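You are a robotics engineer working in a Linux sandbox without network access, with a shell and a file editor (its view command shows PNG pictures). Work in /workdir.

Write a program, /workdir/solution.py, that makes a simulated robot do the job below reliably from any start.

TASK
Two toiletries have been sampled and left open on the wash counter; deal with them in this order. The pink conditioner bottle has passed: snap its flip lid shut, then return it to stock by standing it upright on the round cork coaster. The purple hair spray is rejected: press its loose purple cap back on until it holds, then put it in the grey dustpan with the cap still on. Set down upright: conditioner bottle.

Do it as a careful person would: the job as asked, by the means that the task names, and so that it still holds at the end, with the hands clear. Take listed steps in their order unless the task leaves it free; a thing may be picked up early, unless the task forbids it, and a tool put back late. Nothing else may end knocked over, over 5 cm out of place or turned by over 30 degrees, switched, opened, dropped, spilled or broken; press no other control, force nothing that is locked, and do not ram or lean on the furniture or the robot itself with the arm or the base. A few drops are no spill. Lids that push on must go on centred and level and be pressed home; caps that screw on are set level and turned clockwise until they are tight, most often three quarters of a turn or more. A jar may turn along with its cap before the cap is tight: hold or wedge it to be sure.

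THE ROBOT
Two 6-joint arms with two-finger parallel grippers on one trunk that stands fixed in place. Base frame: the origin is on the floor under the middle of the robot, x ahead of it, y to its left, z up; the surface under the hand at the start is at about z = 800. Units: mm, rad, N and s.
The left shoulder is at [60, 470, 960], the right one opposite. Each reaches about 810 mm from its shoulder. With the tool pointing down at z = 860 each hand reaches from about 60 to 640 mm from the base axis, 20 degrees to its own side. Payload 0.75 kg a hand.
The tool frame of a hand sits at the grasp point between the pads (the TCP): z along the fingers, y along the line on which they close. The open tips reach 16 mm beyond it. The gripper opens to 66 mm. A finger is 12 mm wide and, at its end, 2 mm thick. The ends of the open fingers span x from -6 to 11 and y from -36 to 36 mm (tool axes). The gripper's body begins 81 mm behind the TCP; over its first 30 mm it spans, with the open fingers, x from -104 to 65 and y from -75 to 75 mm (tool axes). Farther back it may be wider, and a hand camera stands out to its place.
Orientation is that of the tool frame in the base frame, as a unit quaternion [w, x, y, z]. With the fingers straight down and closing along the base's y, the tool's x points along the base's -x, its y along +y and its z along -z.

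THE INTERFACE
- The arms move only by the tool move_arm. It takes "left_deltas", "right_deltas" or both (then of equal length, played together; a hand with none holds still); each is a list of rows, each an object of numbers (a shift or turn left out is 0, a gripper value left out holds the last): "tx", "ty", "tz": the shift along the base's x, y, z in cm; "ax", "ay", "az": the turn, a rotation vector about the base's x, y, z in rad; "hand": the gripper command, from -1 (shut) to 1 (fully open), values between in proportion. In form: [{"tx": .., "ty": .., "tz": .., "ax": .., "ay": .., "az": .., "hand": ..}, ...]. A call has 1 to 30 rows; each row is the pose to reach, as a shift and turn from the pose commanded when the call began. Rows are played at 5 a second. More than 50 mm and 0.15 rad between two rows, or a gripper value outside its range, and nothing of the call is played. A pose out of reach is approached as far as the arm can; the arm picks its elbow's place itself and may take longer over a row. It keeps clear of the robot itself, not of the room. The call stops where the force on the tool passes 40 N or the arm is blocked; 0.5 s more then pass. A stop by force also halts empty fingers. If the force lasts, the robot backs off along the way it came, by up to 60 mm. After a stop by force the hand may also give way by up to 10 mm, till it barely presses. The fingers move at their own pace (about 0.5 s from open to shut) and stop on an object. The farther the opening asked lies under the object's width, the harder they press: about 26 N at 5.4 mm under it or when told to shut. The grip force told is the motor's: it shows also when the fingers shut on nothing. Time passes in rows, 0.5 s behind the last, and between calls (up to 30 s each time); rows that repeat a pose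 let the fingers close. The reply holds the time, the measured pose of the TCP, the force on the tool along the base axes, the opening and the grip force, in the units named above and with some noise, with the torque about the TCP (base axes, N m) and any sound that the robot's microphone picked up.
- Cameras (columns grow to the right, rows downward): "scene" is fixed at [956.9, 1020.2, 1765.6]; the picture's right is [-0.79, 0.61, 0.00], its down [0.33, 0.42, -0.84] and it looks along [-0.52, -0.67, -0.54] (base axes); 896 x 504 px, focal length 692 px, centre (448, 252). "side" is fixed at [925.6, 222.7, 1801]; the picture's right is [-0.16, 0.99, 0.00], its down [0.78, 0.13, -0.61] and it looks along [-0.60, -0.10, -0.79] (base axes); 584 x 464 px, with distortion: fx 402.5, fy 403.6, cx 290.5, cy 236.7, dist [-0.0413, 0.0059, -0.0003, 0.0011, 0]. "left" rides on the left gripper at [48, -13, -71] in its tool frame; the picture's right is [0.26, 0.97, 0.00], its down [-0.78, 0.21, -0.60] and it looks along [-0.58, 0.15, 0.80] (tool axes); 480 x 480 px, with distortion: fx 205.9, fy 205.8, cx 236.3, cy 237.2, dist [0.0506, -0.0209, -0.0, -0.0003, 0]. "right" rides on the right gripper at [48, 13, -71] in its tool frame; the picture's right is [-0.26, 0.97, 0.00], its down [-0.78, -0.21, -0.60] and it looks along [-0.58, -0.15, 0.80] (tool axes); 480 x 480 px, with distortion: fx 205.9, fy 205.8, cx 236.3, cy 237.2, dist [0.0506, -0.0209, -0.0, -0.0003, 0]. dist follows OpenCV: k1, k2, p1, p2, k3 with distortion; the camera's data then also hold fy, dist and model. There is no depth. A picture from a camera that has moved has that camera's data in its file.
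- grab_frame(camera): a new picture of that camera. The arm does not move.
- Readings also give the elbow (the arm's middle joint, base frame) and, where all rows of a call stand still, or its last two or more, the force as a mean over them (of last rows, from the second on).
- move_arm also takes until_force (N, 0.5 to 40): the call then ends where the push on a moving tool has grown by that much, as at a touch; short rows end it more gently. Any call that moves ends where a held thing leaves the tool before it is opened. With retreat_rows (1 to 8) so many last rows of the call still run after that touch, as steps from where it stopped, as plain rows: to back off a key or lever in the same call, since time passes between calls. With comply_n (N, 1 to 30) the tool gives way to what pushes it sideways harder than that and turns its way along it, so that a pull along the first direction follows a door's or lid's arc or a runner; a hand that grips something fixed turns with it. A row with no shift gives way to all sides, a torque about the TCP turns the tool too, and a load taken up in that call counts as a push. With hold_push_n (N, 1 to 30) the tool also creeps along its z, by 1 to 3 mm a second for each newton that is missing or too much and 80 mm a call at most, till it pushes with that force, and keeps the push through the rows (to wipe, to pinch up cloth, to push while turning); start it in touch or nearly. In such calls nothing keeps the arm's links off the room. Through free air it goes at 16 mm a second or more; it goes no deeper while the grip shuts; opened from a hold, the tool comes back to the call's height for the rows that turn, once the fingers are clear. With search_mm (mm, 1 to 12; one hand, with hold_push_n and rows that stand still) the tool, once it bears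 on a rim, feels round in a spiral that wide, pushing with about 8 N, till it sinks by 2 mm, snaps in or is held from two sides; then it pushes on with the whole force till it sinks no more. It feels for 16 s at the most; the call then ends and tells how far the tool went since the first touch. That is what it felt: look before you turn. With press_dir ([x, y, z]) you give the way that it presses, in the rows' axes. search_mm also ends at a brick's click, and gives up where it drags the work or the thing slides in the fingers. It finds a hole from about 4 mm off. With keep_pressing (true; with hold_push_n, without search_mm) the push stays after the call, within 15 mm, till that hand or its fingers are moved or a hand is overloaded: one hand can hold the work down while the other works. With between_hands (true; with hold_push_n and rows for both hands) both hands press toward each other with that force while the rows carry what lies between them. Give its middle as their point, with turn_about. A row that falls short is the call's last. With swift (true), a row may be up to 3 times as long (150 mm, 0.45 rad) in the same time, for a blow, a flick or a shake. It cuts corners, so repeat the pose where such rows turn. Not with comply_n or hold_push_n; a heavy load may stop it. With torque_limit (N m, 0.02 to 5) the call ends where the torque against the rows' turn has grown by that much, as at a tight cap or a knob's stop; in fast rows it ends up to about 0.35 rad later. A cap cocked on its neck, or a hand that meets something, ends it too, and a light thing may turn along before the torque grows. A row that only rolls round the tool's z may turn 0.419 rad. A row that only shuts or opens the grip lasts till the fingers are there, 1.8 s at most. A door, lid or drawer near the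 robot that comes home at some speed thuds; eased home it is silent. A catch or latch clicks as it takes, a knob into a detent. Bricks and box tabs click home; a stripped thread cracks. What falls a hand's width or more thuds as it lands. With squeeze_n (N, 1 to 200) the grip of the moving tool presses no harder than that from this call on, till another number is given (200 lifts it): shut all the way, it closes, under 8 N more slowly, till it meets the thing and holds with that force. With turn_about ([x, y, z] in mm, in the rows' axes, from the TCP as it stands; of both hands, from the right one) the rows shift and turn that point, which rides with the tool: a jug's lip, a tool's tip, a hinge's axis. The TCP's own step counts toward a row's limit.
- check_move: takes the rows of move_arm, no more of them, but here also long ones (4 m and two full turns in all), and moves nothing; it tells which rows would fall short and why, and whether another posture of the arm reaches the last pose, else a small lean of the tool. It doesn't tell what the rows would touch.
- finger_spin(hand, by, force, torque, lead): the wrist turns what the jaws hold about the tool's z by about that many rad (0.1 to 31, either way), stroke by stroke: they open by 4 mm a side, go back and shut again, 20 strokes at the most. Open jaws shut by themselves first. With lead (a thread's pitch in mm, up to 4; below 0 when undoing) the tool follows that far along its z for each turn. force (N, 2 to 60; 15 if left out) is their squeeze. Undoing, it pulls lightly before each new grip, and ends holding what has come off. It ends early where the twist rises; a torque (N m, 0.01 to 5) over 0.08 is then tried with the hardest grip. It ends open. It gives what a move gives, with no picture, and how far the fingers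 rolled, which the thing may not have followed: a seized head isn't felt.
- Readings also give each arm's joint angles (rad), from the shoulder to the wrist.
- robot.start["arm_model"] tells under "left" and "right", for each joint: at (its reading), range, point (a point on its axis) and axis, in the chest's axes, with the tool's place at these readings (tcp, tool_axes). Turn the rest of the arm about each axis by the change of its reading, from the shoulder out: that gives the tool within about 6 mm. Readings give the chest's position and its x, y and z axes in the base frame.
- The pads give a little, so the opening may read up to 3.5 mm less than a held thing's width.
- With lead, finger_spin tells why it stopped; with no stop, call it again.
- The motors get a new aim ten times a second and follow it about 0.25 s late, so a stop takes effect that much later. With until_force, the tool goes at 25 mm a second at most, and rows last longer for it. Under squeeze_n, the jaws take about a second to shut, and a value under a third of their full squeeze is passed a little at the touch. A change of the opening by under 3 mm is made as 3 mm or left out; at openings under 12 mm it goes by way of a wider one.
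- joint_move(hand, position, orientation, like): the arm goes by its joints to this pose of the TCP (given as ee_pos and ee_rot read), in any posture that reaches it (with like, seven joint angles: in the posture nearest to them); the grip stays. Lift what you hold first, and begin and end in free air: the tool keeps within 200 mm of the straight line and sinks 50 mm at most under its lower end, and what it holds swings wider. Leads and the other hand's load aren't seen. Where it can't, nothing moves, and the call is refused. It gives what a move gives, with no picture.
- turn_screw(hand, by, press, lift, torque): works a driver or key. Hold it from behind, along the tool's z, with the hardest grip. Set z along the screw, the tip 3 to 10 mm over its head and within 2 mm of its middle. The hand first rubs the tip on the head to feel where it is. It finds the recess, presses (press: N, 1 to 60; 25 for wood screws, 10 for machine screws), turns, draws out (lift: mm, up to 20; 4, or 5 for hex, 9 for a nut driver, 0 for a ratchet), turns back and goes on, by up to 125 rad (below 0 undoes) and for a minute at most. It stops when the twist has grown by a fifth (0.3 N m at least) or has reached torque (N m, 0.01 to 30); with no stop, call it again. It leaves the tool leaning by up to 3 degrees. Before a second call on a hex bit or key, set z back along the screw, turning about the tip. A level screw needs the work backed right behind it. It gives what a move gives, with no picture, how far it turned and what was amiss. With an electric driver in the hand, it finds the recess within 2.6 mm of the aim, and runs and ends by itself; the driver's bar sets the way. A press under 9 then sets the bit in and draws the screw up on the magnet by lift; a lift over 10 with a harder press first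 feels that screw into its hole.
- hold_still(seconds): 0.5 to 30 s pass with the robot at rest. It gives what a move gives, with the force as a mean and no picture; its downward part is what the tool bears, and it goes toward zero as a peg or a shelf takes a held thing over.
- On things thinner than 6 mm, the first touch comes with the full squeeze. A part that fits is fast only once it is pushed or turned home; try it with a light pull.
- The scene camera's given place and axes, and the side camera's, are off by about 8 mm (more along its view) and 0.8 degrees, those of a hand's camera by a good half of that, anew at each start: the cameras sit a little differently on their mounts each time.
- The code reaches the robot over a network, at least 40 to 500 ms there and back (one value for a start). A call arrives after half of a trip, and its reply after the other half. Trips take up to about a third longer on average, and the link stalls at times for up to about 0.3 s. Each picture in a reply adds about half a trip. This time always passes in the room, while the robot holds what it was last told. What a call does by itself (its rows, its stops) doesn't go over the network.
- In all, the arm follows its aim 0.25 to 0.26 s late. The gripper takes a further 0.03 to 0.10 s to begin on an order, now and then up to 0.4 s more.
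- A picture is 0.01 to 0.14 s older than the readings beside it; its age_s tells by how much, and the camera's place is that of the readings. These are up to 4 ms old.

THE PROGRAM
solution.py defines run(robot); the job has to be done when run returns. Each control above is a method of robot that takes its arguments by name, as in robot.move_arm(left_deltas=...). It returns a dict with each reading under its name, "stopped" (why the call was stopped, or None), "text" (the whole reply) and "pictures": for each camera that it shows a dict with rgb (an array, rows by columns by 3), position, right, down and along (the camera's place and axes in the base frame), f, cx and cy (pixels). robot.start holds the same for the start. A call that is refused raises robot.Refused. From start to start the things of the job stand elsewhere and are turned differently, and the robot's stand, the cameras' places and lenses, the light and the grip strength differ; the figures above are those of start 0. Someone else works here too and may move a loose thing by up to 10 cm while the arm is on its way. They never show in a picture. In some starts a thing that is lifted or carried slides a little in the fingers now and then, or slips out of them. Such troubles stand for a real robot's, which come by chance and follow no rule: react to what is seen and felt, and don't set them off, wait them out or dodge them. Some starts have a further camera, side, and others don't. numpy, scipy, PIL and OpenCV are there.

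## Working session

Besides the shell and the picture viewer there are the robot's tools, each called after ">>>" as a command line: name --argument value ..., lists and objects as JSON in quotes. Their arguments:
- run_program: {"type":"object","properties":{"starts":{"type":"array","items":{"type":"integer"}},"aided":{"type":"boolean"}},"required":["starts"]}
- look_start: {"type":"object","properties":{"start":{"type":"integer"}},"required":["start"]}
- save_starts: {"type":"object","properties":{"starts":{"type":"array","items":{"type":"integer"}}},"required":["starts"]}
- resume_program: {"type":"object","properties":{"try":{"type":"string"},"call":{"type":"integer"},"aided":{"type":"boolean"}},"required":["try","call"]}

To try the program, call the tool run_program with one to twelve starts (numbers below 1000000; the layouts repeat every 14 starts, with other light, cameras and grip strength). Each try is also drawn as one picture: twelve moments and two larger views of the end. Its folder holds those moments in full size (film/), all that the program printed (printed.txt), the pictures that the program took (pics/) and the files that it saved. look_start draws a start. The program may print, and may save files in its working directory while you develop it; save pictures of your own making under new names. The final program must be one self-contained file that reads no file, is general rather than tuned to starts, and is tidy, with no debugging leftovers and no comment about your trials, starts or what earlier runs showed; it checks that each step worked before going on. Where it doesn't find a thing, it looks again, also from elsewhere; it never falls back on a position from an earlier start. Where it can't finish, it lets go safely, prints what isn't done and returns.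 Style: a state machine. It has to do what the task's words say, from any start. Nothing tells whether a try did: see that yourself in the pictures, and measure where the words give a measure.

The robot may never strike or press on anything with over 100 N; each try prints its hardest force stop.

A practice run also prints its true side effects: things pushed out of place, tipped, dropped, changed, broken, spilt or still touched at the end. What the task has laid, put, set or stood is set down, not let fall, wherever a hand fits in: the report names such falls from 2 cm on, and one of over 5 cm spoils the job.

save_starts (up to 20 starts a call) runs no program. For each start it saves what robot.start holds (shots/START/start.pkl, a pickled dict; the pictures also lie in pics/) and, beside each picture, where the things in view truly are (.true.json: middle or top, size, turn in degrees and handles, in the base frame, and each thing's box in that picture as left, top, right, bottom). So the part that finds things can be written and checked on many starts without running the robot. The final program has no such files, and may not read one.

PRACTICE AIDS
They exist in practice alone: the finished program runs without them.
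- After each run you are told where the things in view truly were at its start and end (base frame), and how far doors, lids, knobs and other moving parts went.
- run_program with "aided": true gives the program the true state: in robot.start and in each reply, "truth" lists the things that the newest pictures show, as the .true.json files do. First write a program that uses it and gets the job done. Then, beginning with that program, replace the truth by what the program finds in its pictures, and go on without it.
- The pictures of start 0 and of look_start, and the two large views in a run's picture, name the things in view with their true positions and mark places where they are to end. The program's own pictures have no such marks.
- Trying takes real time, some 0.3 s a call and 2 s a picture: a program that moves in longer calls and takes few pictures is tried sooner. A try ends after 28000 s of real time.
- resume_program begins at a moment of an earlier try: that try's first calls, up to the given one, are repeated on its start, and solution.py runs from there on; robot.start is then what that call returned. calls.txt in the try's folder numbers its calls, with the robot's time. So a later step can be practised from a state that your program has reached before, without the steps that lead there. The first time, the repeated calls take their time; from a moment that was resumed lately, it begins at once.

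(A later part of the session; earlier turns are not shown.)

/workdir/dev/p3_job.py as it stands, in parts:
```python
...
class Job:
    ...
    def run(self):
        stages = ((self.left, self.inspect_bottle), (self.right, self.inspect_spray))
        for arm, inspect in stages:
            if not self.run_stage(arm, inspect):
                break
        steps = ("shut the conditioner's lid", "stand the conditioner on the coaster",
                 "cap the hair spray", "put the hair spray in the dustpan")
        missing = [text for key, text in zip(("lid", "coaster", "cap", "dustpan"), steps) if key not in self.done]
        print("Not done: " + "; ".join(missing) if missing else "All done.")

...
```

```bash
cd /workdir; cat runs/013_start0/printed.txt | cut -c1-215 | sed 's/conditioner //; s/  */ /g'
```

```text
inspect_bottle
 3 l move [ 122.3 -468.6 -30.5] to [ 406.8 150.4 1101.7] yaw -42 pitch 15 err [ 0.4 -3.7 1.7] [-0.2 -0.1 0.3] F [-12.1, 11.9, -8.7] op 66.0 t 4.9
 mount left [ 1.4 -1.1 -2.3] 0.84
 4 see bottle [532.8 59.1 799.5] yaw 358 lid 113.5 lean [-1.2 2.5] fit 0.77 col 0.87 true [530. 70. 897.] err [ 2.8 -10.9 0. ] tilt 0 yaw 0 lid 120.0
tip_lid
 5 grip (32,) {} 32.1
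 6 l move [ 156.9 35.4 -108.8] to [564.2 185. 993.2] yaw -92 pitch 89 err [ 1.9 1.7 -3.7] [ 0.6 -0.6 0.3] F [-18.3, 2.8, 2.0] op 32.1 t 11.0
 7 see bottle [519.3 60.3 784.5] yaw 359 lid 119.3 lean [-2.2 2.2] fit 0.80 col 1.00 true [530. 70. 897.] err [-10.7 -9.7 -15. ] tilt 0 yaw 0 lid 120.0
 8 l move [-20. -0.3 -11.9] to [544.2 184.7 981.3] yaw -92 pitch 90 err [-3.2 -0.1 -0.1] [-0.3 0.3 -0.4] F [19.5, -2.0, -7.7] op 32.1 t 12.9
 9 see bottle [517.4 60.8 785.2] yaw 359 lid 119.1 lean [-2.7 2.2] fit 0.79 col 1.00 true [530. 70. 897.] err [-12.6 -9.2 -14.3] tilt 0 yaw 0 lid 120.0
 10 l move [ 14.9 -71.7 26.4] to [ 559.1 113. 1007.7] yaw -91 pitch 90 err [ 1.2 -1.9 1.1] [-0.5 -0.2 -0.1] F [-18.4, 6.4, 2.6] op 32.1 t 15.3
 11 see bottle [519.7 58.3 787.7] yaw 358 lid 120.8 lean [-3.6 2.9] fit 0.80 col 1.00 true [530. 70. 897.] err [-10.3 -11.7 -11.8] tilt 0 yaw 0 lid 120.0
 12 l move [ 0.3 -46.8 0.3] to [ 559.4 66.2 1008. ] yaw -92 pitch 90 err [-0.6 -0.8 -0.4] [ 0.1 -0.4 -0.1] F [-20.0, 9.1, 1.3] op 32.1 t 17.0
 13 see bottle [520.2 59.7 787.5] yaw 360 lid 121.2 lean [-2.4 3.7] fit 0.78 col 1.00 true [530. 70. 897.] err [ -9.8 -10.3 -12. ] tilt 0 yaw 0 lid 120.0
 14 l move [ 1.3 5.1 -1.7] to [ 560.7 71.3 1006.3] yaw -89 pitch 90 err [ 0.4 1.5 -1.8] [0.4 0.5 0.4] F [22.4, -9.0, -5.6] op 32.1 t 18.1
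 15 see bottle [519.4 60.4 787.6] yaw 360 lid 121.4 lean [-2.1 3.7] fit 0.78 col 1.00 true [530. 70. 897.] err [-10.6 -9.6 -11.9] tilt 0 yaw 0 lid 120.0
 16 grip (0,) {'squeeze': 3} 9.6
 17 l move [-39.8 -1.2 1.3] to [ 520.9 70.9 1009. ] yaw -91 pitch 90 err [-1. 0.5 0.2] [ 0.4 0.6 -0.7] F [14.1, -6.9, -6.9] op 9.6 t 25.4
 18 grip (17.6,) {} 17.7
 19 l move [ 2.4 55.9 1.3] to [ 522.7 126.6 1010.8] yaw -90 pitch 90 err [1.8 0.9 1. ] [-0.4 -0.1 0.6] F [18.5, -6.9, -5.7] op 17.7 t 29.1
 20 see bottle [518.2 60.2 787.5] yaw 361 lid 47.6 lean [-3.8 2.8] fit 0.80 col 0.93 true [530. 70. 897.] err [-11.8 -9.8 -12. ] tilt 0 yaw 1 lid 46.7
snap_lid
 21 grip (0,) {} 0.0
 23 l move [ 0.7 4.7 59.7] to [ 522.5 132. 1071.4] yaw -79 pitch 63 err [ 1.2 -1.1 4.3] [-0.5 -1.2 -0.2] F [2.3, -1.0, -8.6] op 0.0 t 34.0
 24 see bottle [525.4 63.1 791.6] yaw 359 lid 46.8 lean [-3.5 3. ] fit 0.81 col 1.00 true [530. 70. 897.] err [-4.6 -6.9 -7.9] tilt 0 yaw 1 lid 46.7
 25 l move [ 16.2 -57. -36.2] to [ 538.7 75. 1035.2] yaw -80 pitch 62 err [-0.9 0.1 -2.9] [ 0.3 0.3 -0.4] F [-17.6, 10.2, -1.3] op 0.0 t 36.1
 26 see bottle [525.2 62.9 792.2] yaw 360 lid 47.1 lean [-3.6 3.6] fit 0.81 col 1.00 true [530. 70. 897.] err [-4.8 -7.1 -7.3] tilt 0 yaw 1 lid 46.7
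 27 l move [-0.6 0.7 1. ] to [ 538.1 75.7 1036.2] yaw -79 pitch 62 err [-1.4 0.9 -2.6] [0.3 0.7 0.2] F [21.8, -11.1, 1.6] op 0.0 t 37.2
 28 see bottle [525. 63.3 792.6] yaw 360 lid 47.2 lean [-3.5 3.8] fit 0.81 col 1.00 true [530. 70. 897.] err [-5. -6.7 -6.9] tilt 0 yaw 1 lid 46.7
 !! 29 click None
 29 l press [-22.4 -1. -21.6] to [ 515.7 74.7 1014.6] yaw -79 pitch 62 err [-1. -0.6 4.8] [-0.3 -0.2 -0.3] F [18.6, -9.5, 0.3] op 0.0 t 39.8
 30 l move [ 3.5 -1.6 12.4] to [ 519.2 73.1 1027. ] yaw -79 pitch 63 err [ 2.5 -2.2 5.2] [-0.4 -0.8 -0.2] F [0.4, -1.4, -9.1] op 0.0 t 40.8
 31 l move [-4.7 27.9 8.9] to [ 514.5 101. 1035.9] yaw -79 pitch 62 err [ 0.4 1.8 -4.9] [0.3 0.6 0.5] F [17.3, -9.1, -1.6] op 0.0 t 42.0
 32 see bottle [523.6 64.9 792.3] yaw 359 lid 1.2 lean [-2.6 3.6] fit 0.79 col 1.00 true [530. 70. 897.] err [-6.4 -5.1 -7.2] tilt 0 yaw 1 lid -0.0
inspect_bottle
 33 grip (66.0,) {} 65.7
 34 l move [-117.1 70.8 65. ] to [ 395.6 173.1 1101. ] yaw -43 pitch 15 err [ 0. -3.7 1. ] [-0.6 -0. -0.1] F [-11.3, 10.6, -8.8] op 65.7 t 47.1
 35 see bottle [528.9 59.7 800. ] yaw 179 lid 3.9 lean [-1.7 2.9] fit 0.80 col 0.88 true [530. 70. 897.] err [ -1.1 -10.3 0.5] tilt 0 yaw 1 lid -0.0
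 38 l move [-150.5 54.2 -1.4] to [ 245.1 227.3 1099.6] yaw -51 pitch 15 err [-2.2 -0. -0.4] [0.5 0.1 0.1] F [8.6, -9.1, 4.5] op 65.7 t 50.0
 39 see coaster [349.4 107.4 805.3] yaw 0 lid 0.0 lean [-1.7 2.9] fit 0.84 col 1.00 true [350. 120. 803.] err [ -0.6 -12.6 5.3] tilt 0
 44 l move [ 85.8 -154.5 0.9] to [ 330.9 72.8 1100.5] yaw -56 pitch 15 err [-0.2 0.4 0.5] [-0.4 -0.2 -0.2] F [-9.5, 14.2, -9.7] op 65.7 t 53.8
 45 see dustpan [421.6 -59.4 798.9] yaw 88 lid 0.0 lean [1.7 2.8] fit 0.69 col 0.80 true [420. -70. 805.] err [ 1.6 10.6 -1.1] tilt None
take_bottle
 46 l move [ 201.9 96.3 -103.3] to [532.8 169.1 997.2] yaw -90 pitch 54 err [ 2.9 2.9 -1.4] [ 0.6 -0.6 0.6] F [-16.9, 4.6, -0.7] op 65.7 t 57.1
 47 see bottle [523.5 68.3 784.6] yaw 179 lid 2.1 lean [0.9 3.2] fit 0.82 col 1.00 true [530. 70. 897.] err [ -6.5 -1.7 -14.9] tilt 0 yaw 1 lid -0.0
 48 l move [-11.8 7.6 -13.7] to [521. 176.7 983.5] yaw -92 pitch 55 err [-3.5 1.9 0.3] [ 0.1 0.7 -0.6] F [19.9, -4.8, -2.3] op 65.7 t 59.0
 49 see bottle [521.6 66.5 783.8] yaw 179 lid 0.1 lean [0.2 2.9] fit 0.80 col 1.00 true [530. 70. 897.] err [ -8.4 -3.5 -15.7] tilt 0 yaw 1 lid -0.0
 50 l move [ 4.2 -49.8 -30.6] to [525.2 126.9 952.9] yaw -91 pitch 55 err [ 2. -1. 2.1] [-0.3 -0.4 -0.2] F [-17.2, 7.4, 1.4] op 65.7 t 60.9
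 51 see bottle [522.3 63.9 787.5] yaw 175 lid 0.4 lean [-0.3 2.9] fit 0.81 col 1.00 true [530. 70. 897.] err [ -7.7 -6.1 -12. ] tilt 0 yaw 1 lid -0.0
 52 l move [ -2. -65.3 -41. ] to [523.2 61.6 911.9] yaw -95 pitch 55 err [ 0.9 -2.3 0.4] [-0.2 -0.3 0.1] F [-17.4, 10.3, 2.4] op 65.7 t 63.5
 53 see bottle [529.9 48. 797.5] yaw 174 lid -2.0 lean [0.3 4.5] fit 0.53 col 0.91 true [530. 70. 897.] err [ -0.1 -22. -2. ] tilt 0 yaw 1 lid -0.0
 54 l move [ 7.7 -13.3 9.2] to [530.9 48.3 921.1] yaw -96 pitch 55 err [ 1. 0.3 -0.4] [ 0.1 0.1 -0. ] F [-19.2, 10.5, 0.6] op 65.7 t 65.4
 55 see bottle [524.5 62.2 782.1] yaw 171 lid -0.7 lean [0.7 3. ] fit 0.52 col 0.81 true [530. 70. 897.] err [ -5.5 -7.8 -17.4] tilt 0 yaw 1 lid -0.0
setback: the bottle has moved
 56 grip (66.0,) {} 65.7
 57 l move [ 3.9 58.5 39.4] to [535. 106.5 960.5] yaw -95 pitch 54 err [-1.1 1.8 -1.4] [-0. 0.2 0.5] F [21.3, -9.4, -3.6] op 65.7 t 69.4
inspect_bottle
 58 l move [-138.7 63.7 141.1] to [ 396.3 170.2 1101.6] yaw -43 pitch 16 err [-0.4 -4.2 1.6] [-0.8 -0.2 -0.4] F [1.8, -2.5, -6.4] op 65.7 t 72.8
 59 see bottle [528.9 61.9 794.8] yaw 178 lid 10.6 lean [-1.2 3.5] fit 0.79 col 0.88 true [530. 70. 897.] err [-1.1 -8.1 -4.7] tilt 0 yaw 1 lid -0.0
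 60 l move [-154.2 70.1 -4.1] to [ 242.1 240.3 1097.5] yaw -51 pitch 14 err [-1.2 0. -2.5] [0.7 0.6 0.3] F [7.3, -9.2, 4.9] op 65.7 t 75.1
 61 see coaster [346.1 110.1 801.9] yaw 0 lid 0.0 lean [-1.2 3.5] fit 0.84 col 0.99 true [350. 120. 803.] err [-3.9 -9.9 1.9] tilt 0
 64 l move [ 82.6 -158.1 3.9] to [ 324.7 82.2 1101.4] yaw -55 pitch 15 err [-1. 1.3 1.4] [-0.3 -0.3 0.1] F [-7.5, 14.1, -8.9] op 65.7 t 77.6
 65 see dustpan [422.2 -58.2 796.2] yaw 88 lid 0.0 lean [2.1 2.9] fit 0.68 col 0.81 true [420. -70. 805.] err [ 2.2 11.8 -3.8] tilt None
take_bottle
 66 l move [ 212.9 89.4 -107.8] to [537.6 171.6 993.6] yaw -91 pitch 54 err [4.3 3.3 0.2] [ 0.5 -0.5 0.6] F [-17.6, 4.9, -1.2] op 65.7 t 80.8
 67 see bottle [522.5 64.2 783. ] yaw 180 lid -1.4 lean [1. 3.4] fit 0.80 col 1.00 true [530. 70. 897.] err [ -7.5 -5.8 -16.5] tilt 0 yaw 1 lid -0.0
 68 l move [-19.8 -2.4 -13.7] to [517.8 169.2 979.9] yaw -91 pitch 55 err [-4.4 -1.5 -1.6] [ 0.2 0.6 -1.1] F [20.5, -5.0, -2.9] op 65.7 t 82.8
 69 see bottle [521.6 63.6 783.9] yaw 177 lid 0.4 lean [0.4 2.9] fit 0.79 col 1.00 true [530. 70. 897.] err [ -8.4 -6.4 -15.6] tilt 0 yaw 1 lid -0.0
 70 l move [ 8.1 -44.8 -26.3] to [525.9 124.4 953.6] yaw -92 pitch 55 err [ 1.3 -0.6 2.7] [-0.5 -0.9 0.3] F [-17.1, 7.9, 1.3] op 65.7 t 84.7
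 71 see bottle [522.7 63.8 787.1] yaw 175 lid -0.0 lean [-0. 3.] fit 0.79 col 1.00 true [530. 70. 897.] err [ -7.3 -6.2 -12.4] tilt 0 yaw 1 lid -0.0
 72 l move [ -2. -62.2 -42.4] to [523.9 62.2 911.2] yaw -95 pitch 55 err [ 1.2 -1.6 0.1] [-0.4 0.1 -0. ] F [-18.4, 10.1, 1.7] op 65.7 t 87.1
 73 see bottle [523.8 64.2 789.6] yaw 176 lid -0.2 lean [-1.6 3. ] fit 0.69 col 0.80 true [530. 70. 897.] err [-6.2 -5.8 -9.9] tilt 0 yaw 1 lid -0.0
 74 grip (0,) {} 42.9
 75 l move [-0.4 0. 16.2] to [524.2 61.5 926.8] yaw -95 pitch 57 err [-0.4 0. -3.8] [ 0.5 0.1 -0.2] F [2.4, -0.7, -12.3] op 42.9 t 90.7
 76 held bottle [524. 65.3 806.8] yaw 178 lid -1.0 lean [-2.5 2.4] fit 0.68 col 0.74 in hand [103.1 -1.7 61.5] d [ 0.2 -0.7 -2.1] true [530. 70. 913.] err [-6. -4.7 -8.7] tilt 1 yaw 1 lid -0.0
stand_bottle
 78 marks False {'scene': (array([351.1, 92.8]), np.float64(0.86)), 'side': (array([355.6, 124.2]), np.float64(0.77))}
 79 l move [-49.2 151.2 10.6] to [475. 212.7 937.4] yaw -95 pitch 57 err [-2.4 2.8 -4.5] [0.3 1. 0.2] F [17.6, -5.2, -3.7] op 42.9 t 94.4
 80 LOAD? bottle [474.1 218. 813.1] yaw 172 lid -0.8 lean [-2.3 2.9] fit 0.13 col 0.58 true [483. 207. 899.] err [-8.9 11. 11.6] tilt 1 yaw -2 lid -0.0
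setback: the bottle is not where it was in the fingers
 81 l move [ 51.8 -152.4 -0.2] to [526.8 60.3 937.2] yaw -94 pitch 59 err [ 2.7 -0.1 13.5] [-1.3 -0.6 0. ] F [-17.0, 12.0, 6.4] op 42.9 t 97.2
 82 l press [ 2.7 -2.9 -1.5] to [529.5 57.4 935.7] yaw -92 pitch 61 err [ 5.4 -3. 33. ] [-3.2 -0.7 2. ] F [0.1, 4.9, 25.6] op 43.2 t 99.8
 83 l move [ 1.2 -3. 1.6] to [530.7 54.4 937.3] yaw -93 pitch 58 err [ 1.2 -3. 1.6] [-0.6 -0.9 0.3] F [-18.3, 9.9, 4.1] op 43.2 t 100.8
 84 grip (66.0,) {} 66.0
 85 l move [ 2.4 79.1 41.8] to [532.9 134.5 973. ] yaw -95 pitch 56 err [-2.6 3.7 -7.1] [ 1.4 0.9 -0.2] F [20.1, -7.9, -3.2] op 66.0 t 104.6
 86 grip (66.0,) {} 66.0
 87 l move [ 7.6 58.5 44.5] to [ 540.4 193.5 1017.6] yaw -94 pitch 56 err [3. 0.8 5.1] [-0.5 -0.9 0.2] F [1.3, -1.5, -8.2] op 66.0 t 107.8
inspect_bottle
 88 l move [-139.9 -27.1 77.9] to [ 400.5 166.4 1095.5] yaw -44 pitch 15 err [-2. -3.8 -4.5] [-0.9 0.4 0.1] F [-11.5, 11.8, -7.5] op 66.0 t 111.2
 89 see bottle [536.1 50.2 799.8] yaw 174 lid 3.2 lean [-1.5 3.2] fit 0.82 col 0.91 true [538. 60. 897.] err [-1.9 -9.8 0.3] tilt 0 yaw -4 lid -0.0
 90 l move [-160.4 77.9 3.1] to [ 240.1 244.3 1098.6] yaw -51 pitch 14 err [-0.2 1.1 -1.4] [0.4 0.4 0.2] F [7.9, -8.8, 6.2] op 66.0 t 113.5
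 91 see coaster [347.5 109.2 803.5] yaw 0 lid 0.0 lean [-1.5 3.2] fit 0.84 col 1.00 true [350. 120. 803.] err [ -2.5 -10.8 3.5] tilt 0
 94 l move [ 83.8 -163.4 1.5] to [ 323.9 80.9 1100.1] yaw -54 pitch 15 err [-2.1 -1.1 0.1] [ 0. -0.3 0.2] F [-9.0, 13.4, -9.1] op 66.0 t 116.1
 95 see dustpan [420. -59.8 798.1] yaw 88 lid 0.0 lean [1.7 3. ] fit 0.68 col 0.81 true [420. -70. 805.] err [ 0. 10.2 -1.9] tilt None
take_bottle
 96 l move [ 225.4 78.6 -102.4] to [549.3 159.5 997.7] yaw -95 pitch 54 err [ 2.3 3.4 -0.7] [ 0.6 -0.4 0.2] F [-19.1, 5.0, -1.7] op 66.0 t 119.6
 97 see bottle [532.2 56.6 784.8] yaw 175 lid 1.2 lean [0.9 3.1] fit 0.81 col 1.00 true [538. 60. 897.] err [ -5.8 -3.4 -14.7] tilt 0 yaw -4 lid -0.0
 98 l move [-11.2 3.3 -14.5] to [538.1 162.8 983.2] yaw -96 pitch 55 err [-3.4 0.1 -0.2] [-0.1 0.6 -0.8] F [23.0, -6.2, -1.1] op 66.0 t 121.5
 99 see bottle [530.6 53.9 783.6] yaw 173 lid 0.8 lean [0.5 2.6] fit 0.76 col 1.00 true [538. 60. 897.] err [ -7.4 -6.1 -15.9] tilt 0 yaw -4 lid -0.0
 100 l move [ 2.4 -49.9 -31.4] to [540.5 112.9 951.8] yaw -96 pitch 55 err [ 2.7 -2. 1.2] [-0.2 -0.7 -0. ] F [-19.1, 9.5, 1.0] op 66.0 t 123.4
 101 see bottle [530.8 53.5 787.5] yaw 169 lid 0.2 lean [-0.2 2.6] fit 0.80 col 1.00 true [538. 60. 897.] err [ -7.2 -6.5 -12. ] tilt 0 yaw -4 lid -0.0
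 102 l move [ -8.5 -60.6 -39.3] to [532. 52.3 912.5] yaw -100 pitch 55 err [ 1.2 -1.2 1. ] [-0.6 -0.5 0.2] F [-20.8, 11.5, 0.9] op 66.0 t 125.7
 103 see bottle [531.9 55.1 790.6] yaw 172 lid -1.4 lean [-1.9 3. ] fit 0.69 col 0.80 true [538. 60. 897.] err [-6.1 -4.9 -8.9] tilt 0 yaw -4 lid -0.0
 104 l move [-2.6 4.5 3.3] to [529.4 56.8 915.8] yaw -99 pitch 55 err [-2.5 1.7 1.2] [ 0. 0.7 -0.3] F [24.4, -12.0, -4.6] op 66.0 t 127.4
 105 see bottle [532.6 54.6 790.3] yaw 173 lid -0.6 lean [-1.1 3.7] fit 0.71 col 0.81 true [538. 60. 897.] err [-5.4 -5.4 -9.2] tilt 0 yaw -4 lid -0.0
 106 grip (0,) {} 43.2
 107 l move [ 2.6 -0.5 16.5] to [531.6 56.3 932.2] yaw -98 pitch 53 err [ 2.6 -0.5 -3.5] [ 0.6 -0.6 0.5] F [6.0, -3.7, -11.9] op 43.2 t 130.5
 108 held bottle [531.2 55.2 807.8] yaw 173 lid -0.4 lean [-2.5 5.6] fit 0.69 col 0.81 in hand [101.2 5.2 72.2] d [ 0.7 -1.5 -2.6] true [537. 60. 914.] err [-5.8 -4.8 -8.7] tilt 2 yaw -5 lid -0.0
stand_bottle
 110 marks False {'scene': (array([350.9, 93. ]), np.float64(0.86)), 'side': (array([355.1, 124.8]), np.float64(0.77))}
 111 l move [-60.1 154.6 10.5] to [471.5 210.9 942.7] yaw -101 pitch 55 err [-3.6 2.5 -5.2] [ 0.6 1.3 -0.1] F [18.1, -5.3, -8.7] op 43.2 t 134.2
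 112 held bottle [471.1 210.5 817.8] yaw 174 lid 0.5 lean [-2. 2.4] fit 0.70 col 0.84 in hand [102.3 5.2 71.5] d [ 1.2 -0. -0.7] true [477. 212. 926.] err [ -5.9 -1.5 -10.7] tilt 1 yaw -4 lid -0
 114 marks False {'scene': (array([350.9, 93. ]), np.float64(0.86)), 'side': (array([355.1, 124.8]), np.float64(0.77))}
 115 l move [-87.9 1.5 4. ] to [383.6 212.4 946.7] yaw -100 pitch 55 err [-1.6 0.7 -1.8] [ 0.1 0.7 -0.4] F [16.0, -2.0, -7.7] op 43.2 t 136.9
 116 held bottle [383.1 212.4 822.3] yaw 174 lid 2.6 lean [-2.2 3.6] fit 0.66 col 0.87 in hand [103.3 6. 69.1] d [ 0.9 0.8 -2.4] true [390. 212. 930.] err [ -6.9 0.4 -10.2] tilt 1 yaw -4 lid -0
 118 marks False {'scene': (array([350.9, 93. ]), np.float64(0.86)), 'side': (array([355.1, 124.8]), np.float64(0.77))}
 119 l move [ -34.8 -106.1 4.1] to [348.8 106.3 950.8] yaw -100 pitch 56 err [ 0.9 -2.9 2.9] [-0.3 -1. -0.5] F [-10.8, 8.2, -0.7] op 43.2 t 139.7
 120 held bottle [349.5 105.4 823. ] yaw 175 lid 1.5 lean [-0.4 3.1] fit 0.67 col 0.87 in hand [105. 4. 72.8] d [ 1.7 -1.9 3.8] true [356. 106. 930.] err [-6.5 -0.6 -9.5] tilt 2 yaw -4 lid -0.0
 122 marks False {'scene': (array([350.9, 93. ]), np.float64(0.86)), 'side': (array([355.1, 124.8]), np.float64(0.77))}
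 123 l press [ -4.6 4. -23.1] to [344.2 110.3 927.7] yaw -99 pitch 56 err [-2.5 0.2 -2.7] [-0. 0.9 0.3] F [1.0, -0.5, 3.0] op 42.9 t 142.2
 124 l press [ 3.4 -1.7 -2.3] to [347.6 108.6 925.4] yaw -98 pitch 56 err [ 0.9 -1.5 2. ] [-0.1 0.1 0.5] F [-11.3, 7.5, 1.0] op 42.9 t 143.4
 125 l press [-0.3 -0.6 -0.9] to [347.3 108. 924.5] yaw -98 pitch 57 err [ 0.6 -2.1 8.1] [-1. 0.2 1.1] F [0.3, -1.2, 10.9] op 42.9 t 144.8
 126 l move [ 1.4 -1. 0.9] to [348.7 107. 925.4] yaw -98 pitch 56 err [ 1.4 -1. 0.9] [-0.4 -0.2 0.7] F [-10.6, 6.6, -1.2] op 42.9 t 145.8
 127 grip (66.0,) {} 66.0
 128 l move [ 7.7 73.8 52.2] to [357.5 179.8 978.9] yaw -98 pitch 56 err [-2.3 -0.1 1.9] [-0.4 0.4 0.1] F [10.2, -6.0, -4.7] op 66.0 t 149.5
inspect_bottle
 129 l move [-113.1 56. 123.2] to [ 244.4 235.8 1102.1] yaw -52 pitch 15 err [ 0.8 -3.4 2.1] [ 0.2 -0. -0.7] F [-4.3, 7.9, -8.5] op 66.0 t 152.8
< truncated lines 128-144 >
...alse {'scene': (array([351.7, 92.4]), np.float64(0.66)), 'side': None}
 148 l press [ 4.9 4.9 -13.7] to [355.3 109.5 923.4] yaw -107 pitch 57 err [-0.8 0.3 -1.6] [0.5 0.2 0. ] F [-9.8, 3.6, -0.7] op 44.4 t 170.8
 149 l press [-2.5 1.1 -4.1] to [352.8 110.6 919.3] yaw -107 pitch 58 err [-3.3 1.4 1.3] [0.1 0.9 0.3] F [-0.8, 0.0, 7.8] op 44.4 t 172.0
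 150 l press [ 2.6 -2.5 -0.3] to [355.4 108.1 919. ] yaw -107 pitch 58 err [-0.7 -1.1 8. ] [-0.6 0.7 0.5] F [-11.3, 7.9, 8.6] op 44.4 t 173.3
 151 l move [-1.8 -1.3 0.8] to [353.6 106.8 919.8] yaw -107 pitch 58 err [-1.8 -1.3 0.8] [-0.4 0.3 -0.2] F [4.4, -1.7, -11.7] op 44.4 t 174.3
 152 grip (66.0,) {} 66.0
 153 l move [23.1 71.9 50.5] to [377.2 178.4 975. ] yaw -106 pitch 58 err [ 0.8 -1.2 2.9] [-0.2 -0.4 0.6] F [1.2, -1.8, -8.1] op 66.0 t 178.1
inspect_bottle
 154 l move [-133. 59.4 119.4] to [ 244.2 237.8 1094.4] yaw -55 pitch 14 err [-1.9 -2.2 -5.6] [-0.1 1.2 -0.2] F [-2.1, 2.4, -7.5] op 66.0 t 181.7
 155 see bottle [360.2 99.4 808.5] yaw 175 lid 2.4 lean [-1.3 2.7] fit 0.77 col 0.88 true [360. 110. 903.] err [ 0.2 -10.6 3. ] tilt 0 yaw -4 lid -0.0
 156 l move [2.7 5.9 7.1] to [ 246.9 243.7 1101.5] yaw -49 pitch 15 err [-0.7 2. 1.5] [0.5 0.1 0.4] F [0.5, -3.6, -5.2] op 66.0 t 183.1
 157 see coaster [353.3 108.3 802.6] yaw 0 lid 0.0 lean [-1.3 2.7] fit 0.86 col 0.99 true [351. 119. 803.] err [ 2.3 -10.7 2.6] tilt 0
 158 l move [ 65.2 226.9 42.9] to [ 312.1 470.6 1144.4] yaw -3 pitch 1 err [2.1 0.6 4.4] [-0. -1. -0.1] F [-8.7, -0.7, -10.6] op 66.0 t 186.3
inspect_spray
 159 r move [ 26.5 22.3 -77.8] to [ 313.8 -184.8 1097.9] yaw 47 pitch 14 err [ 0.4 -0.9 -2.1] [-0.6 0.2 -0.3] F [8.7, 11.8, 7.5] op 66.0 t 189.2
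 mount right [ 0.7 1.6 -2.8] 0.84
 160 see dustpan [427.1 -65.4 794.5] yaw 90 lid 0.0 lean [0.3 2.1] fit 0.75 col 1.00 true [420. -70. 805.] err [ 7.1 4.6 -5.5] tilt None
 163 r move [ -44.5 -251.4 3.3] to [ 269.3 -436.2 1101.2] yaw 10 pitch 15 err [-0.5 0.8 1.2] [ 0.2 -0.3 0.4] F [7.4, 1.5, 7.3] op 66.0 t 193.2
 164 see hair spray [ 441.5 -370.4 798.1] yaw 0 lid 0.0 lean [1.8 1.4] fit 0.82 col 0.99 true [ 437. -367. 877.] err [ 4.5 -3.4 -1.9] tilt 0
 167 r move [-59. 45.3 -1. ] to [ 210.3 -390.9 1100.2] yaw 29 pitch 15 err [ 0.5 -1.2 0.2] [ 0.3 -0.3 0. ] F [7.3, 2.6, 7.7] op 66.0 t 195.4
 168 see purple cap [ 349. -275.8 799.1] yaw 0 lid 0.0 lean [1.8 1.4] fit 0.86 col 0.99 true [ 340. -280. 821.] err [ 9. 4.2 -0.4] tilt 0
take_cap
 170 r move [ 60.9 96.1 -197.7] to [ 271.2 -294.8 902.5] yaw 13 pitch 44 err [-2.3 -0.4 -1.4] [-0.2 0.7 -1.1] F [1.7, 1.5, 4.8] op 66.0 t 198.1
 171 see purple cap [ 332.5 -262.1 799.2] yaw 0 lid 0.0 lean [1.8 1.4] fit 0.86 col 0.89 true [ 340. -280. 821.] err [-7.5 17.9 -0.3] tilt 0
 172 r move [-13.9 16.9 0.6] to [ 257.3 -277.9 903.1] yaw 15 pitch 45 err [ 0.3 2.9 -0.9] [-0.1 -0.2 1.3] F [-1.1, -11.2, -0.2] op 66.0 t 199.6
 173 see purple cap [ 332.4 -261.5 799.5] yaw 0 lid 0.0 lean [1.8 1.4] fit 0.86 col 0.95 true [ 340. -280. 821.] err [-7.6 18.5 -0. ] tilt 0
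 174 r move [ 40.9 5.3 -41.1] to [ 298.2 -272.6 862. ] yaw 13 pitch 45 err [ 0.1 -2.6 0.2] [-0.1 -0.3 -0.5] F [-6.7, -7.4, 3.3] op 66.0 t 201.6
 175 see purple cap [ 331.3 -266.1 796.9] yaw 0 lid 0.0 lean [1.8 1.4] fit 0.83 col 0.80 true [ 340. -280. 821.] err [-8.7 13.9 -2.6] tilt 0
 176 r move [ 32.3 6.7 -39.4] to [ 330.5 -265.9 822.6] yaw 14 pitch 45 err [-0.8 0.2 -1.3] [ 0. 0.2 -0. ] F [-6.8, -6.4, 5.0] op 66.0 t 203.5
 177 see purple cap [ 331. -269.9 798. ] yaw 0 lid 0.0 lean [1.8 1.4] fit 0.66 col 0.56 true [ 340. -280. 821.] err [-9. 10.1 -1.5] tilt 0
 178 r move [ 1.4 -3.8 2.9] to [ 331.9 -269.7 825.5] yaw 14 pitch 45 err [0.9 0.2 0.5] [ 0.3 0.1 -0. ] F [3.7, 10.0, -9.9] op 66.0 t 204.8
 179 LOST purple cap [ 330.2 -270. 797.3] yaw 0 lid 0.0 lean [1.8 1.4] fit 0.69 col 0.27 true [ 340. -280. 821.] err [-9.8 10. -2.2] tilt 0
setback: lost sight of the purple cap
 180 grip (66.0,) {} 66.0
 181 r move [-48.3 -11.6 50.2] to [ 283.1 -281.6 875.6] yaw 14 pitch 45 err [-0.3 0.6 0.7] [-0.1 -0.2 0.2] F [7.4, 9.2, -6.0] op 66.0 t 208.4
inspect_spray
 182 r move [ 31.9 89.2 223.6] to [ 315. -192.4 1099.2] yaw 48 pitch 15 err [ 2.2 -1.1 -0.8] [ 0.2 -0. -0.1] F [-8.5, -8.7, -10.0] op 66.0 t 211.2
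 183 see dustpan [425.4 -65.1 794. ] yaw 90 lid 0.0 lean [0.4 2.4] fit 0.76 col 1.00 true [420. -70. 805.] err [ 5.4 4.9 -6. ] tilt None
 184 r move [ -38. -220. 2.9] to [ 277. -412.4 1102.1] yaw 15 pitch 15 err [0. 1. 2.1] [-0.1 0.1 0.2] F [7.8, 4.1, 6.3] op 66.0 t 213.9
 185 see hair spray [ 437.5 -371.4 799.1] yaw 0 lid 0.0 lean [1.4 2.1] fit 0.82 col 1.00 true [ 437. -367. 877.] err [ 0.5 -4.4 -0.9] tilt 0
 186 r move [-80.5 42.9 -1.7] to [ 196.5 -369.5 1100.4] yaw 37 pitch 15 err [-0.3 -0.5 0.4] [ 0.2 -0.1 0.1] F [5.7, 4.4, 6.4] op 66.0 t 215.9
 187 see purple cap [ 345.2 -274.5 798.2] yaw 0 lid 0.0 lean [1.4 2.1] fit 0.87 col 1.00 true [ 340. -280. 821.] err [ 5.2 5.5 -1.3] tilt 0
take_cap
 189 r move [ 71.7 74.2 -199.2] to [ 268.2 -295.3 901.2] yaw 13 pitch 44 err [-1.7 -1.4 -1.7] [-0.3 0.7 -0.8] F [1.4, 1.6, 5.4] op 66.0 t 218.6
 190 see purple cap [ 331.7 -262.4 798.3] yaw 0 lid 0.0 lean [1.4 2.1] fit 0.86 col 0.89 true [ 340. -280. 821.] err [-8.3 17.6 -1.2] tilt 0
 191 r move [-11.3 16.4 0.8] to [ 256.9 -278.9 902. ] yaw 15 pitch 45 err [ 0.5 2.9 -1.1] [ 0.2 -0. 0.6] F [-1.5, -11.0, 1.8] op 66.0 t 220.1
 192 see purple cap [ 331.6 -262. 798.1] yaw 0 lid 0.0 lean [1.4 2.1] fit 0.86 col 0.94 true [ 340. -280. 821.] err [-8.4 18. -1.4] tilt 0
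 193 r move [ 40.3 6.7 -41. ] to [ 297.2 -272.2 861. ] yaw 14 pitch 45 err [-0.1 -1.4 0.6] [-0.3 -0.6 -0.2] F [-6.1, -7.2, 4.7] op 66.0 t 222.0
 194 see purple cap [ 330.8 -266.3 796.4] yaw 0 lid 0.0 lean [1.4 2.1] fit 0.83 col 0.82 true [ 340. -280. 821.] err [-9.2 13.7 -3.1] tilt 0
 195 r move [ 32.8 5.9 -39. ] to [ 330. -266.3 822. ] yaw 15 pitch 44 err [-0.8 0. -1.4] [0.1 0.6 0.1] F [-5.9, -7.1, 6.8] op 66.0 t 224.0
 196 see purple cap [ 330.3 -269.9 797.4] yaw 0 lid 0.0 lean [1.4 2.1] fit 0.64 col 0.45 true [ 340. -280. 821.] err [-9.7 10.1 -2.1] tilt 0
 197 r move [ 0.8 -3.6 3.8] to [ 330.8 -269.9 825.8] yaw 14 pitch 45 err [0.5 0. 1.4] [ 0.3 -0.1 -0.2] F [7.6, 8.2, -8.8] op 66.0 t 225.2
 198 LOST purple cap [ 330.3 -270.5 797.8] yaw 0 lid 0.0 lean [1.4 2.1] fit 0.69 col 0.31 true [ 340. -280. 821.] err [-9.7 9.5 -1.7] tilt 0
setback: lost sight of the purple cap
 199 grip (66.0,) {} 66.0
 200 r move [-47.9 -11.1 48.8] to [ 282.7 -281.6 874.6] yaw 15 pitch 46 err [ 0.1 1.3 -0.6] [ 0.2 -0.4 0.3] F [6.0, 8.4, -6.4] op 66.0 t 228.9
inspect_spray
 201 r move [ 31.3 89.6 224.1] to [ 314. -192. 1098.7] yaw 46 pitch 15 err [ 2.5 -0.7 -1.3] [-0.3 -0.3 -0.2] F [-8.4, -8.0, -8.7] op 66.0 t 231.5
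 202 see dustpan [424.7 -63.3 795.8] yaw 90 lid 0.0 lean [0.6 2.2] fit 0.74 col 1.00 true [420. -70. 805.] err [ 4.7 6.7 -4.2] tilt None
 203 r move [ -41.3 -222.3 2.3] to [ 272.7 -414.3 1101. ] yaw 15 pitch 15 err [-0.3 0.1 1. ] [-0. -0.1 0.5] F [7.2, 2.7, 6.8] op 66.0 t 234.1
 204 see hair spray [ 440.3 -371.4 799. ] yaw 0 lid 0.0 lean [1.6 1.8] fit 0.83 col 0.98 true [ 437. -367. 877.] err [ 3.3 -4.4 -1. ] tilt 0
 205 r move [-76.4 44.5 1.1] to [ 196.3 -369.8 1102.1] yaw 38 pitch 15 err [-0.3 -1. 2.1] [ 0.5 0.1 -0.3] F [6.5, 2.9, 7.0] op 66.0 t 236.1
 206 see purple cap [ 347.9 -273.7 798.7] yaw 0 lid 0.0 lean [1.6 1.8] fit 0.87 col 1.00 true [ 340. -280. 821.] err [ 7.9 6.3 -0.8] tilt 0
take_cap
 208 r move [ 72.2 75.3 -198.9] to [ 268.5 -294.5 903.2] yaw 13 pitch 44 err [-4. -1.6 -0.3] [-0.5 0.6 -0.8] F [0.7, 2.3, 5.4] op 66.0 t 238.8
 209 see purple cap [ 332. -262.3 798.6] yaw 0 lid 0.0 lean [1.6 1.8] fit 0.86 col 0.89 true [ 340. -280. 821.] err [-8. 17.7 -0.9] tilt 0
 210 r move [-11.1 16.2 0.1] to [ 257.4 -278.3 903.3] yaw 16 pitch 45 err [ 0.8 3.2 -0.1] [ 0.2 -0.4 1.2] F [-0.6, -10.7, -0.6] op 66.0 t 240.3
 211 see purple cap [ 331.9 -261.7 799.1] yaw 0 lid 0.0 lean [1.6 1.8] fit 0.86 col 0.94 true [ 340. -280. 821.] err [-8.1 18.3 -0.4] tilt 0
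 212 r move [ 39.9 5.8 -42. ] to [ 297.3 -272.5 861.3] yaw 14 pitch 45 err [-0.3 -2.1 -0.2] [-0.1 -0.1 -0.4] F [-8.5, -7.1, 3.1] op 66.0 t 242.2
 213 see purple cap [ 331. -266. 796.5] yaw 0 lid 0.0 lean [1.6 1.8] fit 0.84 col 0.81 true [ 340. -280. 821.] err [-9. 14. -3.] tilt 0
 214 r move [ 34.3 6.6 -39.5] to [ 331.6 -265.9 821.8] yaw 14 pitch 44 err [ 0.6 0.1 -1.7] [-0.1 0.5 0. ] F [-5.7, -7.0, 6.9] op 66.0 t 244.1
 215 see purple cap [ 330.3 -269.7 797.9] yaw 0 lid 0.0 lean [1.6 1.8] fit 0.66 col 0.57 true [ 340. -280. 821.] err [-9.7 10.3 -1.6] tilt 0
 216 r move [ 0.3 -2.8 4.5] to [ 331.9 -268.7 826.3] yaw 15 pitch 45 err [1.6 1. 1.4] [ 0.2 -0.2 0.1] F [5.8, 9.8, -8.9] op 66.0 t 245.4
 217 LOST purple cap [ 330.6 -270.2 797.8] yaw 0 lid 0.0 lean [1.6 1.8] fit 0.68 col 0.29 true [ 340. -280. 821.] err [-9.4 9.8 -1.7] tilt 0
setback: lost sight of the purple cap
 218 grip (66.0,) {} 66.0
 219 r move [-47.9 -11.8 48.4] to [ 283.9 -281. 874.8] yaw 15 pitch 46 err [ 0.2 0.7 -0.9] [ 0.2 -0.4 0. ] F [6.1, 9.3, -6.7] op 66.0 t 248.8
inspect_spray
 220 r move [ 30.1 90.6 225.6] to [ 314. -190.4 1100.4] yaw 47 pitch 15 err [ 2.8 -0.5 0.4] [-0.3 -0.1 -0.3] F [-8.9, -8.9, -8.5] op 66.0 t 251.5
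 221 see dustpan [424.4 -65.8 793.1] yaw 90 lid 0.0 lean [0.2 2.4] fit 0.75 col 1.00 true [420. -70. 805.] err [ 4.4 4.2 -6.9] tilt None
 222 r move [ -38.5 -224.9 1.3] to [ 275.5 -415.3 1101.7] yaw 13 pitch 15 err [-0.2 -1.2 1.7] [-0.4 -0.4 0.1] F [7.8, 3.0, 6.4] op 66.0 t 254.1
 223 see hair spray [ 438. -371.7 798.6] yaw 0 lid 0.0 lean [1.5 2.1] fit 0.81 col 0.99 true [ 437. -367. 877.] err [ 1. -4.7 -1.4] tilt 0
 224 r move [-78.8 48.1 -0.1] to [ 196.7 -367.2 1101.6] yaw 39 pitch 15 err [0.1 1.6 1.6] [0.6 0.2 0.2] F [7.1, 4.6, 7.7] op 66.0 t 256.3
 225 see purple cap [ 346.4 -275.9 798.6] yaw 0 lid 0.0 lean [1.5 2.1] fit 0.87 col 1.00 true [ 340. -280. 821.] err [ 6.4 4.1 -0.9] tilt 0
take_cap
 227 r move [ 70.9 70.3 -200. ] to [ 267.6 -296.9 901.6] yaw 13 pitch 44 err [-3.4 -2. -1.7] [-0.4 0.6 -0.8] F [1.4, 1.8, 4.8] op 66.0 t 259.0
 228 see purple cap [ 331.9 -261.9 797.9] yaw 0 lid 0.0 lean [1.5 2.1] fit 0.86 col 0.87 true [ 340. -280. 821.] err [-8.1 18.1 -1.6] tilt 0
 229 r move [-10.5 19.3 -0.4] to [ 257.1 -277.6 901.2] yaw 15 pitch 45 err [ 0.6 3.2 -1.5] [-0.2 -0.1 1. ] F [-0.9, -10.7, -0.7] op 66.0 t 260.5
 230 see purple cap [ 331.8 -262.1 798.4] yaw 0 lid 0.0 lean [1.5 2.1] fit 0.86 col 0.94 true [ 340. -280. 821.] err [-8.2 17.9 -1.1] tilt 0
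 231 r move [ 42.5 5.9 -40.9] to [ 299.6 -271.7 860.3] yaw 14 pitch 45 err [ 2.1 -1. -0.5] [ 0.1 -0.4 -0.4] F [-6.6, -9.2, 3.2] op 66.0 t 262.6
 232 see purple cap [ 330.4 -266.7 796.6] yaw 0 lid 0.0 lean [1.5 2.1] fit 0.82 col 0.79 true [ 340. -280. 821.] err [-9.6 13.3 -2.9] tilt 0
 233 r move [ 30.5 4.4 -37.7] to [ 330.1 -267.3 822.6] yaw 14 pitch 45 err [-0.3 -0.6 -1. ] [-0.3 0.3 -0.1] F [-5.5, -5.2, 7.3] op 66.0 t 264.8
 234 see purple cap [ 330.1 -269.4 798. ] yaw 0 lid 0.0 lean [1.5 2.1] fit 0.65 col 0.41 true [ 340. -280. 821.] err [-9.9 10.6 -1.5] tilt 0
 235 grip (0,) {} 44.1
 236 r move [ 1.6 0.5 21.5] to [ 332.8 -265.6 844.2] yaw 15 pitch 45 err [1.6 0.5 1.5] [ 0.4 -0.4 0. ] F [-3.3, 0.0, -9.2] op 44.1 t 268.1
 237 held purple cap [ 331.3 -266.3 821.9] yaw 0 lid 0.0 lean [0.9 4.9] fit 0.74 col 0.51 in hand [16.2 -0.6 15.4] d [-2.5 2.5 -0.8] true [ 341. -277. 844.] err [-9.7 10.7 -0.6] tilt 1
fit_cap
 239 r move [ 106.8 -108.9 163.6] to [ 439.6 -374.5 1007.8] yaw -5 pitch 42 err [-0. -2.9 -3.1] [-0.2 0.6 -0.3] F [-10.6, -3.9, -3.9] op 44.1 t 272.7
 240 held purple cap [ 439.4 -374.8 985. ] yaw -20 lid 0.0 lean [2.3 0.4] fit 0.76 col 0.46 in hand [15.7 -0.8 16.5] d [-0.5 -0.3 1.1] true [ 439. -382. 1002.] err [0.4 7.2 4.5] tilt 5
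 240 see hair spray [ 435.2 -359.6 805.5] yaw 0 lid 0.0 lean [1.3 2.2] fit 0.75 col 1.00 true [ 437. -367. 877.] err [-1.8 7.4 5.5] tilt 0
 241 r move [-2.9 16.5 11.8] to [ 436.7 -358. 1019.6] yaw -4 pitch 43 err [1.3 1.3 1.3] [ 0.2 0. -0. ] F [3.0, -0.6, -6.7] op 44.1 t 274.5
 242 held purple cap [ 435.5 -358.2 997.5] yaw -20 lid 0.0 lean [-0.1 3.9] fit 0.75 col 0.61 in hand [15.6 -0.3 15.8] d [-0.1 0.5 -0.8] true [ 436. -366. 1013.] err [-0.5 7.8 6. ] tilt 4
 242 see hair spray [ 434.7 -358.3 806.6] yaw 0 lid 0.0 lean [1.2 2.5] fit 0.79 col 0.72 true [ 437. -367. 877.] err [-2.3 8.7 6.6] tilt 0
 243 r move [ -2.2 -1.2 -26.9] to [ 434.5 -359.2 992.7] yaw -6 pitch 42 err [-1.5 -1.1 -2.1] [-0.3 0.1 0. ] F [2.0, 0.6, 6.9] op 44.1 t 276.0
 244 held purple cap [ 433.7 -359.2 969.4] yaw -20 lid 0.0 lean [2.1 2.3] fit 0.78 col 0.40 in hand [16. -0.3 16.9] d [ 0.4 -0. 1.1] true [ 434. -368. 986.] err [-0.3 8.8 4.9] tilt 5
 244 see hair spray [ 434.2 -357.3 803.2] yaw 0 lid 0.0 lean [2. 3.7] fit 0.75 col 1.00 true [ 437. -367. 877.] err [-2.8 9.7 3.2] tilt 0
 245 r move [ -2.2 2. -17. ] to [ 432.3 -357.2 975.7] yaw -5 pitch 41 err [-2.7 0.1 -0.7] [-0.2 0.5 -0. ] F [1.1, 0.5, 5.9] op 45.6 t 277.4
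 246 held purple cap [ 431.7 -357.6 951.9] yaw -20 lid 0.0 lean [ 0.9 -2.6] fit 0.81 col 0.47 in hand [17.9 -0.4 15.7] d [ 1.9 -0. -1.1] true [ 432. -366. 970.] err [-0.3 8.4 3.4] tilt 4
 246 see hair spray [ 434.6 -357.1 802.6] yaw 0 lid 0.0 lean [1.9 3.5] fit 0.78 col 0.96 true [ 437. -367. 877.] err [-2.4 9.9 2.6] tilt 0
 247 r move [3.6 0.2 1. ] to [ 435.9 -357. 976.7] yaw -5 pitch 47 err [ 0.7 -0.2 0.2] [0.2 0.1 0.1] F [2.6, 0.2, 6.0] op 46.2 t 278.7
 248 LOAD? purple cap [ 435.1 -356.7 953.3] yaw -19 lid 0.0 lean [1.9 2.8] fit 0.74 col 0.30 true [ 437. -368. 972.] err [-1.9 11.3 2.8] tilt 3
 248 LOST hair spray [ 434.7 -357.1 802.6] yaw 0 lid 0.0 lean [1.9 3.5] fit 0.78 col 0.97 true [ 437. -367. 877.] err [-2.3 9.9 2.6] tilt 0
setback: the purple cap is not where it was in the fingers
 249 r move [-100.7 94.7 -123.8] to [ 335.2 -262.3 852.9] yaw -4 pitch 50 err [ 4.5 6.7 17.1] [ 0.7 -2.8 1.2] F [-4.7, -1.4, 27.4] op 44.7 t 283.4
 !! 250 None stopped in row 5 (right hand): the force on the tool passed its limit at 40 N (the readings are from after the stop); the commanded pose is now the measured one
 250 r press [1.7 0.9 0. ] to [ 336.9 -261.4 852.9] yaw -3 pitch 51 err [ 6.2 7.6 38.1] [ 1. -3.6 1.4] F [-0.3, 2.5, 0.7] op 44.7 t 284.8
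setback: the right arm stopped: stopped in row 5 (right hand): the force on the tool passed its limit at 40 N (the readings are from after the stop); the commanded pose is now the measured one
 251 grip (66.0,) {} 65.7
 252 r move [-54. 9.7 49.9] to [ 281.8 -252.2 901.2] yaw -2 pitch 50 err [-0. 6.6 5.4] [1.1 0.1 0.4] F [4.9, 11.1, -7.2] op 65.7 t 288.2
 253 grip (66.0,) {} 65.7
 254 r move [-54.8 3.8 45.4] to [ 226.5 -248.8 946.7] yaw -2 pitch 51 err [-0.9 1.7 0.8] [ 0.8 -0.4 -0.1] F [2.4, -1.2, -10.1] op 65.7 t 291.4
 255 r move [ 87.5 -225.1 194.3] to [ 314. -473.9 1141. ] yaw -73 pitch 1 err [ 4. -3.9 1. ] [-0.6 -0.2 -0.1] F [-9.3, 1.0, -10.6] op 65.7 t 294.5
Not done: cap the hair spray; put the hair spray in the dustpan
calls 255 clock 294.5 real 567
```

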